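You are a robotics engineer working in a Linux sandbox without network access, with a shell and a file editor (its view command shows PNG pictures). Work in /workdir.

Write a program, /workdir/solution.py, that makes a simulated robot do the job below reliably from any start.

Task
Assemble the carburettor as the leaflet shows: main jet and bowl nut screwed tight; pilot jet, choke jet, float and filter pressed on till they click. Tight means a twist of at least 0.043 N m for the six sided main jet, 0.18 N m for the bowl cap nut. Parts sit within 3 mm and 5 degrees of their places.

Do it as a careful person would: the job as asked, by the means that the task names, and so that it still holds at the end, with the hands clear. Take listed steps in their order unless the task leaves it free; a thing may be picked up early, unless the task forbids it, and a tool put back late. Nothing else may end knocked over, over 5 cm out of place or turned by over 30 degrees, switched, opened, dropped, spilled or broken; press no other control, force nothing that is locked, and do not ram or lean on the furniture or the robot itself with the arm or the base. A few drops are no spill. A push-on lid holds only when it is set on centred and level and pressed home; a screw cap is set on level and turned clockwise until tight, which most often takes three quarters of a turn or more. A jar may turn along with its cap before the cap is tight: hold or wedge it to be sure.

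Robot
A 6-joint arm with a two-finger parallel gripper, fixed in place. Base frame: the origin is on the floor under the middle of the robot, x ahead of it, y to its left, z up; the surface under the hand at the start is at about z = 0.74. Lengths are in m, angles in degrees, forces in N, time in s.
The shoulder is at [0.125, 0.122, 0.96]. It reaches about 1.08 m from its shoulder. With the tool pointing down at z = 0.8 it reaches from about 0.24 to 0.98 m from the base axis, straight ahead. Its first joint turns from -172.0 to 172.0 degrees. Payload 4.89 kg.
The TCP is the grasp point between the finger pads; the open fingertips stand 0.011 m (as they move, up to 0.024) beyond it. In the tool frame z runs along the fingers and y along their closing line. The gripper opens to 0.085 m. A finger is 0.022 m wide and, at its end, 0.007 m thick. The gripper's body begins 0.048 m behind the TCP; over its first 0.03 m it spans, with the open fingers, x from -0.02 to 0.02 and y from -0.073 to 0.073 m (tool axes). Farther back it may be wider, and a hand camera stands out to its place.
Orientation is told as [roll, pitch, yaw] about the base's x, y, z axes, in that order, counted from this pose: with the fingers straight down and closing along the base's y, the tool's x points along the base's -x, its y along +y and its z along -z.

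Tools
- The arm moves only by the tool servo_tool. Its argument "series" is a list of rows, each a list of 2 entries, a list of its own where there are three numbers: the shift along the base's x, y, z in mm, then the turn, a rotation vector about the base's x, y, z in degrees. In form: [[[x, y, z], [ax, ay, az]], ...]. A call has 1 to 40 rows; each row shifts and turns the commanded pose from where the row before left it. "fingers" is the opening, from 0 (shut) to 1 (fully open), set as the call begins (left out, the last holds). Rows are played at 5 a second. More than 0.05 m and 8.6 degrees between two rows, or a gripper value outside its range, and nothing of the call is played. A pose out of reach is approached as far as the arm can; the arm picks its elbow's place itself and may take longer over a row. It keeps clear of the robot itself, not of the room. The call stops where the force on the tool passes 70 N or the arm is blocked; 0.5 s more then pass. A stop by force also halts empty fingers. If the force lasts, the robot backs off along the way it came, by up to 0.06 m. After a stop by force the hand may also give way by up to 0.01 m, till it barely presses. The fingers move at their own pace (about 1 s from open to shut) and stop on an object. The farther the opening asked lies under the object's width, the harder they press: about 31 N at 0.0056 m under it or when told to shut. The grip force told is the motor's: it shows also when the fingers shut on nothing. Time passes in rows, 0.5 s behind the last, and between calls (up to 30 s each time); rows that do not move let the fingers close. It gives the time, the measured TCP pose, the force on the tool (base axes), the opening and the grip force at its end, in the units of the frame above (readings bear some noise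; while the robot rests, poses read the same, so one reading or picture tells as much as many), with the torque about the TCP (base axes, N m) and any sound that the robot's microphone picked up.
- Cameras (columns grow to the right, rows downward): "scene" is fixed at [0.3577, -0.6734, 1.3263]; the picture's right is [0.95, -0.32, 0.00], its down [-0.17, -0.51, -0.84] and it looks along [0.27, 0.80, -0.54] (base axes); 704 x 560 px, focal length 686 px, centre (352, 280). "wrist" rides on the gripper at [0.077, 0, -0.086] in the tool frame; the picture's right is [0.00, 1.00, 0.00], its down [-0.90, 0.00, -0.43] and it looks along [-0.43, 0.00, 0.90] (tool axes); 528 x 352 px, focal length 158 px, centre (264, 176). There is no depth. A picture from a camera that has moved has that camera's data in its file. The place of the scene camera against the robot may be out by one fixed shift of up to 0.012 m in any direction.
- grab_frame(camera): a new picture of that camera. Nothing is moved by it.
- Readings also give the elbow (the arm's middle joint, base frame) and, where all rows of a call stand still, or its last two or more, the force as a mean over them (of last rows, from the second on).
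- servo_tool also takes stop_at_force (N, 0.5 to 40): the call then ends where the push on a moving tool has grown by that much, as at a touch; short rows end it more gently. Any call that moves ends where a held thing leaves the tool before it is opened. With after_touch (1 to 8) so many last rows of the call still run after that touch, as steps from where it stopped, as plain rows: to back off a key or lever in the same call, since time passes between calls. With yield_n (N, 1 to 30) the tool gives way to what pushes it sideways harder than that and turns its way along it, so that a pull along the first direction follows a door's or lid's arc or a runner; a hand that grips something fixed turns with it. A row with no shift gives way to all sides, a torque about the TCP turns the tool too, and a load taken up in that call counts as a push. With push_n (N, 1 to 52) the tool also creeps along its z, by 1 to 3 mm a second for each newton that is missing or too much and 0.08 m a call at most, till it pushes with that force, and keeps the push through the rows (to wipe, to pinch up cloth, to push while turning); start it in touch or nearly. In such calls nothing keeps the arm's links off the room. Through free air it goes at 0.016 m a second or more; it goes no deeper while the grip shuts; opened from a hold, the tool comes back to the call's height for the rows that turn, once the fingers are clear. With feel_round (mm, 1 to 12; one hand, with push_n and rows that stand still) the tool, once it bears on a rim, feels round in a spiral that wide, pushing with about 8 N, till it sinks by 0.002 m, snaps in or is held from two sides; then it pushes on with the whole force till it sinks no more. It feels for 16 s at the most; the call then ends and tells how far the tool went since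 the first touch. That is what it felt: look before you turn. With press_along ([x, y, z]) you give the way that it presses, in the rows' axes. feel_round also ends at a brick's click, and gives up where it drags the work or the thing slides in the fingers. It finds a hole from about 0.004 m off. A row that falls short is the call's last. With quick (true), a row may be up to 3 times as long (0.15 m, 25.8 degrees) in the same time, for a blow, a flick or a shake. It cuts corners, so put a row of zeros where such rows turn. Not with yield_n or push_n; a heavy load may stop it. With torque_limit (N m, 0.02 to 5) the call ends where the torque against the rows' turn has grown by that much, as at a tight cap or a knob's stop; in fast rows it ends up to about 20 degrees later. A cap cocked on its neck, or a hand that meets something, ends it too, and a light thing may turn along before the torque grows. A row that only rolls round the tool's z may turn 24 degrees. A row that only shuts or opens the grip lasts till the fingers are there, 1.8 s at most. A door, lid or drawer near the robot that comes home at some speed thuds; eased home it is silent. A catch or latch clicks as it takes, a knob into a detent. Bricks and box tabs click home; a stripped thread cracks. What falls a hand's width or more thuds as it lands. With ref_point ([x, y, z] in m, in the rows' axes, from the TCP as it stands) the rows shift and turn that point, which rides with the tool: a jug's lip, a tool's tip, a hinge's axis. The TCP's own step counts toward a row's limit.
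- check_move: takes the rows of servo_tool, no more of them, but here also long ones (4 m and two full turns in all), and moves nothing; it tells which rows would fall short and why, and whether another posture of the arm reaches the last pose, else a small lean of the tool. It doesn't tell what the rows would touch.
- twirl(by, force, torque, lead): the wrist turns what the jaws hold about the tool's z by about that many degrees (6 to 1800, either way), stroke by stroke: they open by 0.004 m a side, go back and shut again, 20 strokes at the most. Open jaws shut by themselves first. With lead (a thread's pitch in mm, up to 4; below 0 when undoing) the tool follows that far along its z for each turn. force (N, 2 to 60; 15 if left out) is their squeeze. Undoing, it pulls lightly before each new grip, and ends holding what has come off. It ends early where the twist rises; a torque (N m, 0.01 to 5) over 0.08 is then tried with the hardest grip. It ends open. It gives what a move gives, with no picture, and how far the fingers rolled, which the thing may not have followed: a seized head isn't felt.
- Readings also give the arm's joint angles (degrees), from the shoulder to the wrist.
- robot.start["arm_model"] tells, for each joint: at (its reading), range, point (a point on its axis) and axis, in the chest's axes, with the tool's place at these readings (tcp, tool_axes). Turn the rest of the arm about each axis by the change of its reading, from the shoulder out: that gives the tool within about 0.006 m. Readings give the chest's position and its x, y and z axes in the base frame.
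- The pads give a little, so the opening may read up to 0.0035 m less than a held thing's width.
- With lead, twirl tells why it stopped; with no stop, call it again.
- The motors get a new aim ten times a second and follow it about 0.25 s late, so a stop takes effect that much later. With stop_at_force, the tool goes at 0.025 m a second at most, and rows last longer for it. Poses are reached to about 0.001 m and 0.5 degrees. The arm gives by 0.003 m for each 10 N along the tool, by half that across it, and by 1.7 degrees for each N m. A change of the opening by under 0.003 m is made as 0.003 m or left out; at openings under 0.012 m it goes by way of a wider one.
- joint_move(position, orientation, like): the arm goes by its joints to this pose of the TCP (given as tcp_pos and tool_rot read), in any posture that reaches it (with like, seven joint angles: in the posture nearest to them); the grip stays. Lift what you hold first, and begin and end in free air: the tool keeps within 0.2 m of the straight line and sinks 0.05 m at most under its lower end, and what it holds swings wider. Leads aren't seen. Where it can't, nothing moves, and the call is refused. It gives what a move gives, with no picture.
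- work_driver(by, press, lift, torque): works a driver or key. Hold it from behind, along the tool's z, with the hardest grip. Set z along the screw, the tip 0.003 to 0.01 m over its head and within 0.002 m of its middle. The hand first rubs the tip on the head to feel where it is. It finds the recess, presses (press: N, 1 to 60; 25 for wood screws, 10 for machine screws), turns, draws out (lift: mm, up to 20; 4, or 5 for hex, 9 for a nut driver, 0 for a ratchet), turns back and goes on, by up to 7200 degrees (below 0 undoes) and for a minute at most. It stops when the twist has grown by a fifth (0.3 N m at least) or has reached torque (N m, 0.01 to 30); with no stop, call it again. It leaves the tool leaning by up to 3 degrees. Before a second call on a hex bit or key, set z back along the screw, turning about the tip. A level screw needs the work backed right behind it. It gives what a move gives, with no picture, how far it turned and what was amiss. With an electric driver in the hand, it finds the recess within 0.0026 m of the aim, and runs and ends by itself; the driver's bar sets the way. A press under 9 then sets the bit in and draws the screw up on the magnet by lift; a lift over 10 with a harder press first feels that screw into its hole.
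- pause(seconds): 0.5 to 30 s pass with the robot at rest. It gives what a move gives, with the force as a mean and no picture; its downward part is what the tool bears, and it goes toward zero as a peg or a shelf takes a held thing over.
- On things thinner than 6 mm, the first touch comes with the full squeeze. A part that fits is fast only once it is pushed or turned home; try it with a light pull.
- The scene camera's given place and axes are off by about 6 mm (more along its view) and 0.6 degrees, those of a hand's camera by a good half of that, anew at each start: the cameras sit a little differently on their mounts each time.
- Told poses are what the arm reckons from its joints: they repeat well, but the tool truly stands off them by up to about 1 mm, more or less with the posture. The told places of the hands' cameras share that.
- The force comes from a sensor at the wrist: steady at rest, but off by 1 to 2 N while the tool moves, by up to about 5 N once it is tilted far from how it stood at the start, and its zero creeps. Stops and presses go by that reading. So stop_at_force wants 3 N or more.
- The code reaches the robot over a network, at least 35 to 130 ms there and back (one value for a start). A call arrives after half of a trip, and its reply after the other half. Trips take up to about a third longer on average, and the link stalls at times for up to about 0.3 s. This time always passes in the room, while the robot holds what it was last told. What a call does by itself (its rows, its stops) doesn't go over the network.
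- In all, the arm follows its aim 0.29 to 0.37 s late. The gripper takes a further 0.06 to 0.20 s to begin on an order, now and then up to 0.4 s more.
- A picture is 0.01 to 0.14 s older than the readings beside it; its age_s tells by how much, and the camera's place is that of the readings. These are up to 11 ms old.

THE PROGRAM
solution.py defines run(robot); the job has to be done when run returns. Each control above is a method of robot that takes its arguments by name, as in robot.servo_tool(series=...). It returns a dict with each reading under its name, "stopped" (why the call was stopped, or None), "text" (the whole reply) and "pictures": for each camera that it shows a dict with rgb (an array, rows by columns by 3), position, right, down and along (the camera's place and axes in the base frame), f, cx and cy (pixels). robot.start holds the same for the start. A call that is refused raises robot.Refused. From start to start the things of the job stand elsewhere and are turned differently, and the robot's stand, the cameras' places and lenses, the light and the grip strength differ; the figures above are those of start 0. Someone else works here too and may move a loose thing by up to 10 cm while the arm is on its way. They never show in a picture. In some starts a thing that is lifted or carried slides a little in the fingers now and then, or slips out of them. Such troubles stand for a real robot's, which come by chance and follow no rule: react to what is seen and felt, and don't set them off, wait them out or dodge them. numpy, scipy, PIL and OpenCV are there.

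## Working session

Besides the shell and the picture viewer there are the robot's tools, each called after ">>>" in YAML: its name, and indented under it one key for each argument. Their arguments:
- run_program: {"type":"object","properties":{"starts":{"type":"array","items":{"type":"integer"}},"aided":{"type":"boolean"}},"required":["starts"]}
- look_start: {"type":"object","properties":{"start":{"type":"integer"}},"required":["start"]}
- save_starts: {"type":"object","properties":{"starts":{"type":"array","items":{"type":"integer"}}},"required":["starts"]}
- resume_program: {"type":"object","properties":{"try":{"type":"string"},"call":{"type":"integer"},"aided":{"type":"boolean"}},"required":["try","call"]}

Start 0 reads:
time: 0.0
tcp_pos: [0.5497, -0.1091, 1.0924]
tool_rot: [0.0, 0.0, 0.1]
contact_force: [0.0, 0.0, 0.0]
ft_torque: [0.0, 0.0, 0.0]
gripper_width: 0.085
grasp_force: 0.0
joint angles: [-28.1, -0.7, 0.0, 98.1, 97.5, 90.0, -28.1]
elbow: [0.059, 0.0089, 1.3849]
chest position: [0.0, 0.0001, 0.96]
chest axes: [[1.0, 0.0004, 0.0], [-0.0004, 1.0, 0.0], [0.0, 0.0, 1.0]]
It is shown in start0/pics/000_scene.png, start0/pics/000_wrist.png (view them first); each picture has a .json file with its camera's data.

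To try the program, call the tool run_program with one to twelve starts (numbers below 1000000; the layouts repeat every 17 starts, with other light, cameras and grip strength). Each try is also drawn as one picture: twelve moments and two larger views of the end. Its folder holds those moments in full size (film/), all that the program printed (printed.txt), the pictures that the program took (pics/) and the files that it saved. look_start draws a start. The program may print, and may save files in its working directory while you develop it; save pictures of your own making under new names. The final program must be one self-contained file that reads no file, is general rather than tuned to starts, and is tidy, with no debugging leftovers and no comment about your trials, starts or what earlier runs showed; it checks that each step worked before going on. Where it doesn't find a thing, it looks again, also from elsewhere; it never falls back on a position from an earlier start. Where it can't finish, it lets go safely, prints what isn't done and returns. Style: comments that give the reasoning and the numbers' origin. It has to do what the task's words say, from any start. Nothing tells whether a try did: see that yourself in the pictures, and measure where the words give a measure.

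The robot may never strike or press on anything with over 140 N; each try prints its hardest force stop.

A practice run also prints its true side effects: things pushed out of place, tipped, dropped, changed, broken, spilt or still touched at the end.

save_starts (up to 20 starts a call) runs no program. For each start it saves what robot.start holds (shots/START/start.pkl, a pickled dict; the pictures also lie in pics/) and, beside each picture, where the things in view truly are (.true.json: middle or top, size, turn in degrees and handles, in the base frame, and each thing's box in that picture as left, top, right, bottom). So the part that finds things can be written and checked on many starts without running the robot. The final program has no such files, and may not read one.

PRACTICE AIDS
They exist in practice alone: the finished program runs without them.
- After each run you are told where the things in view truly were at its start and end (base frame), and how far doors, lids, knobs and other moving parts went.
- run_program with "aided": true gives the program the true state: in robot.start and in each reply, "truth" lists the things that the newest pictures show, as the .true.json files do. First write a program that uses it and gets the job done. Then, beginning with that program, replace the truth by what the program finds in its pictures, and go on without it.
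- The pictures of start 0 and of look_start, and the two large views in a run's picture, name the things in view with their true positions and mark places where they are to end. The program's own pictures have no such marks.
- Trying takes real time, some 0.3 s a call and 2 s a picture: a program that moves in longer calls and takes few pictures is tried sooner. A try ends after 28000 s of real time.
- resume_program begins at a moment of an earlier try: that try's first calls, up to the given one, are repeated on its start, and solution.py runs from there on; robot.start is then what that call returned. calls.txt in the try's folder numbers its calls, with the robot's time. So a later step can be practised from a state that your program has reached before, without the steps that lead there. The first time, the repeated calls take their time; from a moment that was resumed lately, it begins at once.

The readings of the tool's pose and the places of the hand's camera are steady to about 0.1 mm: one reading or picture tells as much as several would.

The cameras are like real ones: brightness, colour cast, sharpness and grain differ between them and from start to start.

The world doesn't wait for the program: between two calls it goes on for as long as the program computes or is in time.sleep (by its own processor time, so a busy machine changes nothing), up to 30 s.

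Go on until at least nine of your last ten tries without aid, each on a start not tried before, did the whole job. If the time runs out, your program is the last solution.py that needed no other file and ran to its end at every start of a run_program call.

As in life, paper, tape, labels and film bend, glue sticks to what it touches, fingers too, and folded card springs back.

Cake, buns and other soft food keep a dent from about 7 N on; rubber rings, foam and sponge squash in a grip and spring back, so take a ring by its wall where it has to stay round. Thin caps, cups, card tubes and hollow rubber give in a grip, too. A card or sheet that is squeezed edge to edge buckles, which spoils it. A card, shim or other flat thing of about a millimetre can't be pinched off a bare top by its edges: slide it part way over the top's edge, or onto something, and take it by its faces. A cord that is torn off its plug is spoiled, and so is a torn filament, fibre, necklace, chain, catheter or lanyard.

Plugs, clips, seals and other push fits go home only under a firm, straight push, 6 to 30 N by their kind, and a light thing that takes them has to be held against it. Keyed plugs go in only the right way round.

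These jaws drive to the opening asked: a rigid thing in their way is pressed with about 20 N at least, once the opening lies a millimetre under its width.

```bash
cd /workdir; ls -laR . | head -50; cat start0/pics/*.json; nproc; free -g; python3 -c "import sys, cv2, scipy, numpy; print(sys.version, cv2.__version__, scipy.__version__, numpy.__version__)"; pip list 2>/dev/null
```

```text
.:
total 16
drwxr-xr-x  4 agent agent 4096 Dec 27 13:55 .
drwxr-xr-x 22 root  root  4096 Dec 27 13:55 ..
drwxr-xr-x  2 agent agent 4096 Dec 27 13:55 pics
drwxr-xr-x  3 agent agent 4096 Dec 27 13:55 start0

./pics:
total 8
drwxr-xr-x 2 agent agent 4096 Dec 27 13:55 .
drwxr-xr-x 4 agent agent 4096 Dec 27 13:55 ..

./start0:
total 12
drwxr-xr-x 3 agent agent 4096 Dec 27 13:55 .
drwxr-xr-x 4 agent agent 4096 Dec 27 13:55 ..
drwxr-xr-x 2 agent agent 4096 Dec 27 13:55 pics

./start0/pics:
total 964
drwxr-xr-x 2 agent agent   4096 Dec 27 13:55 .
drwxr-xr-x 3 agent agent   4096 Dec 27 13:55 ..
-rw-r--r-- 1 agent agent    198 Jan  1  1970 000_scene.json
-rw-r--r-- 1 agent agent 710320 Jan  1  1970 000_scene.png
-rw-r--r-- 1 agent agent    196 Jan  1  1970 000_wrist.json
-rw-r--r-- 1 agent agent 257333 Jan  1  1970 000_wrist.png
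{"position": [0.3577, -0.6734, 1.3263], "right": [0.9466, -0.3225, 0.0], "down": [-0.1732, -0.5085, -0.8435], "along": [0.272, 0.7984, -0.5372], "f": 686.2, "cx": 352.0, "cy": 280.0, "age_s": 0.058}{"position": [0.4729, -0.1088, 1.1788], "right": [-0.001, 1.0, -0.0011], "down": [0.9025, 0.0014, 0.4307], "along": [0.4307, -0.0006, -0.9025], "f": 158.4, "cx": 264.0, "cy": 176.0, "age_s": 0.04}2
               total        used        free      shared  buff/cache   available
Mem:               3           0           3           0           0           3
Swap:              0           0           0
3.13.15 (main, Aug  5 2026, 12:25:43) [GCC 15.3.0] 4.12.0 1.16.1 2.3.5
```

View /workdir/start0/pics/000_scene.png

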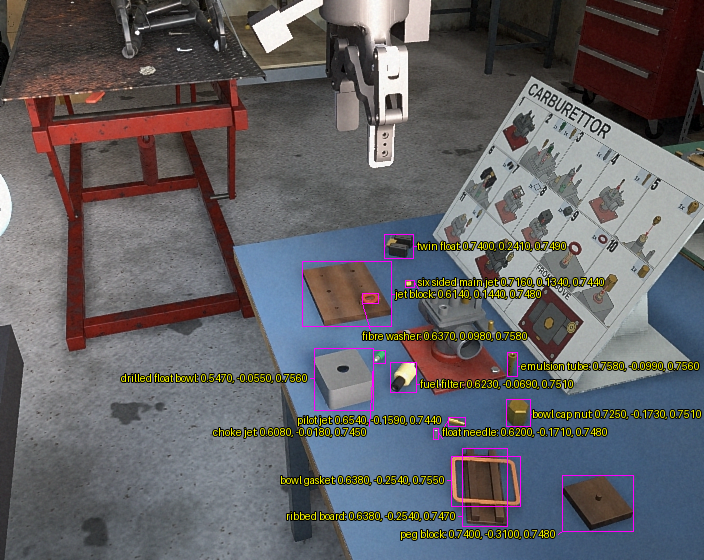

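View /workdir/start0/pics/000_wrist.png

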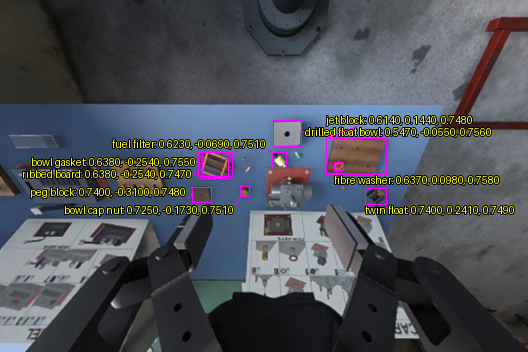

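>>> save_starts:
  starts: [0,1,2,3,4,5,6,7,8,9,10,11,12,13,14,15,16]

```text
shots/0: start.pkl, pics/000_scene.true.json, pics/000_wrist.true.json
shots/1: start.pkl, pics/000_scene.true.json, pics/000_wrist.true.json
shots/2: start.pkl, pics/000_scene.true.json, pics/000_wrist.true.json
shots/3: start.pkl, pics/000_scene.true.json, pics/000_wrist.true.json
shots/4: start.pkl, pics/000_scene.true.json, pics/000_wrist.true.json
shots/5: start.pkl, pics/000_scene.true.json, pics/000_wrist.true.json
shots/6: start.pkl, pics/000_scene.true.json, pics/000_wrist.true.json
shots/7: start.pkl, pics/000_scene.true.json, pics/000_wrist.true.json
shots/8: start.pkl, pics/000_scene.true.json, pics/000_wrist.true.json
shots/9: start.pkl, pics/000_scene.true.json, pics/000_wrist.true.json
shots/10: start.pkl, pics/000_scene.true.json, pics/000_wrist.true.json
shots/11: start.pkl, pics/000_scene.true.json, pics/000_wrist.true.json
shots/12: start.pkl, pics/000_scene.true.json, pics/000_wrist.true.json
shots/13: start.pkl, pics/000_scene.true.json, pics/000_wrist.true.json
shots/14: start.pkl, pics/000_scene.true.json, pics/000_wrist.true.json
shots/15: start.pkl, pics/000_scene.true.json, pics/000_wrist.true.json
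shots/16: start.pkl, pics/000_scene.true.json, pics/000_wrist.true.json
```

```bash
cd /workdir; ls -R shots | head -30; cat shots/0/pics/*scene*.true.json; python3 -c "
import pickle
d=pickle.load(open('shots/0/start.pkl','rb'))
for k,v in d.items():
    if k!='pictures': print(k, v)
"
```

```text
shots:
0
1
10
11
12
13
14
15
16
2
3
4
5
6
7
8
9

shots/0:
pics
start.pkl

shots/0/pics:
000_scene.json
000_scene.png
000_scene.true.json
000_wrist.json
000_wrist.png
000_wrist.true.json
{"time_s": 0.0, "things": [{"name": "float needle", "centre": [0.62, -0.171, 0.748], "size": [0.005, 0.005, 0.016], "yaw": 69.0, "tilt": 0, "foot_top_z": [0.74, 0.756], "box": [433, 428, 438, 439]}, {"name": "emulsion tube", "centre": [0.758, -0.099, 0.756], "size": [0.011, 0.011, 0.032], "yaw": -44.0, "tilt": 0, "foot_top_z": [0.74, 0.772], "box": [507, 352, 517, 376]}, {"name": "bowl gasket", "centre": [0.638, -0.254, 0.755], "size": [0.06, 0.068, 0.002], "yaw": -113.0, "tilt": 0, "foot_top_z": [0.754, 0.755], "box": [451, 456, 520, 506]}, {"name": "drilled float bowl", "centre": [0.547, -0.055, 0.756], "size": [0.058, 0.066, 0.031], "yaw": 2.0, "tilt": 0, "foot_top_z": [0.74, 0.771], "box": [314, 348, 373, 410]}, {"name": "fibre washer", "centre": [0.637, 0.098, 0.758], "size": [0.024, 0.024, 0.002], "yaw": -92.0, "tilt": 0, "foot_top_z": [0.757, 0.759], "box": [362, 293, 378, 303]}, {"name": "pilot jet", "centre": [0.654, -0.159, 0.744], "size": [0.008, 0.008, 0.019], "yaw": -40.0, "tilt": 90, "foot_top_z": [0.74, 0.748], "box": [448, 417, 465, 426]}, {"name": "choke jet", "centre": [0.608, -0.018, 0.745], "size": [0.01, 0.01, 0.019], "yaw": -142.0, "tilt": 90, "foot_top_z": [0.74, 0.75], "box": [373, 350, 385, 363]}, {"name": "six sided main jet", "centre": [0.716, 0.134, 0.744], "size":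 [0.009, 0.01, 0.013], "yaw": -11.0, "tilt": 90, "foot_top_z": [0.74, 0.749], "box": [405, 280, 414, 287]}, {"name": "twin float", "centre": [0.74, 0.241, 0.749], "size": [0.046, 0.04, 0.019], "yaw": 53.0, "tilt": 0, "foot_top_z": [0.74, 0.759], "box": [384, 234, 413, 258]}, {"name": "bowl cap nut", "centre": [0.725, -0.173, 0.751], "size": [0.025, 0.022, 0.023], "yaw": -139.0, "tilt": 0, "foot_top_z": [0.74, 0.763], "box": [506, 399, 530, 426]}, {"name": "fuel filter", "centre": [0.623, -0.069, 0.751], "size": [0.022, 0.022, 0.052], "yaw": -137.0, "tilt": 90, "foot_top_z": [0.74, 0.762], "box": [390, 362, 416, 392]}, {"name": "ribbed board", "centre": [0.638, -0.254, 0.747], "size": [0.09, 0.04, 0.014], "yaw": -113.0, "tilt": 0, "foot_top_z": [0.74, 0.754], "box": [462, 448, 507, 526]}, {"name": "jet block", "centre": [0.614, 0.144, 0.748], "size": [0.14, 0.1, 0.017], "yaw": -92.0, "tilt": 0, "foot_top_z": [0.74, 0.757], "box": [302, 261, 391, 326]}, {"name": "peg block", "centre": [0.74, -0.31, 0.748], "size": [0.05, 0.05, 0.017], "yaw": -90.0, "tilt": 0, "foot_top_z": [0.74, 0.757], "box": [562, 475, 633, 531]}]}stopped None
text time: 0.0
tcp_pos: [0.5497, -0.1091, 1.0924]
tool_rot: [0.0, 0.0, 0.1]
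contact_force: [0.0, 0.0, 0.0]
ft_torque: [0.0, 0.0, 0.0]
gripper_width: 0.085
grasp_force: 0.0
joint angles: [-28.1, -0.7, 0.0, 98.1, 97.5, 90.0, -28.1]
elbow: [0.059, 0.0089, 1.3849]
chest position: [0.0, 0.0001, 0.96]
chest axes: [[1.0, 0.0004, 0.0], [-0.0004, 1.0, 0.0], [0.0, 0.0, 1.0]]
time 0.0
tcp_pos [0.5497, -0.1091, 1.0924]
tool_rot [0.0, 0.0, 0.1]
contact_force [0.0, 0.0, 0.0]
ft_torque [0.0, 0.0, 0.0]
gripper_width 0.085
grasp_force 0.0
joint angles [-28.1, -0.7, 0.0, 98.1, 97.5, 90.0, -28.1]
elbow [0.059, 0.0089, 1.3849]
chest position [0.0, 0.0001, 0.96]
chest axes [[1.0, 0.0004, 0.0], [-0.0004, 1.0, 0.0], [0.0, 0.0, 1.0]]
arm_model {'at': [-28.05, -0.69, 0.0, 98.11, 97.45, 90.03, -28.09], 'range': [[-170.0, 170.0], [-95.0, 112.0], [0.0, 0.0], [2.0, 164.0], [-66.0, 273.0], [-170.0, 170.0], [-175.0, 175.0]], 'point': [[0.06, 0.0, 0.0], [0.1249, 0.1218, 0.0], [0.1249, 0.1218, 0.0], [0.0587, 0.0086, 0.425], [0.4018, -0.1742, 0.3744], [0.4615, -0.0621, 0.3744], [0.5498, -0.1092, 0.2744]], 'axis': [[0.0, 0.0, 1.0], [0.4703, 0.8825, 0.0], [0.0, 0.0, 0.0], [0.4703, 0.8825, 0.0], [-0.4703, -0.8825, 0.0], [-0.8825, 0.4703, -0.0006], [0.0003, -0.0007, -1.0]], 'slides': [False, False, False, False, False, False, False], 'tcp': [0.5498, -0.1093, 0.1324], 'tool_axes': [[-1.0, -0.0006, -0.0003], [-0.0006, 1.0, -0.0007], [0.0003, -0.0007, -1.0]]}
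```

```bash
cd /workdir; mkdir -p v; python3 -c "
import cv2, numpy as np
ims=[cv2.imread(f'shots/{i}/pics/000_scene.png') for i in range(17)]
for k in range(3):
    s=ims[k*6:k*6+6]
    while len(s)<6: s.append(np.zeros_like(ims[0]))
    s=[cv2.resize(x,(704,560)) for x in s]
    cv2.imwrite(f'v/sc{k}.png', np.vstack([np.hstack(s[:3]),np.hstack(s[3:])]))
im=ims[0][70:400,420:704]
cv2.imwrite('v/leaf0.png', cv2.resize(im,None,fx=4,fy=4,interpolation=cv2.INTER_CUBIC))
"
```

```text
(no output)
```

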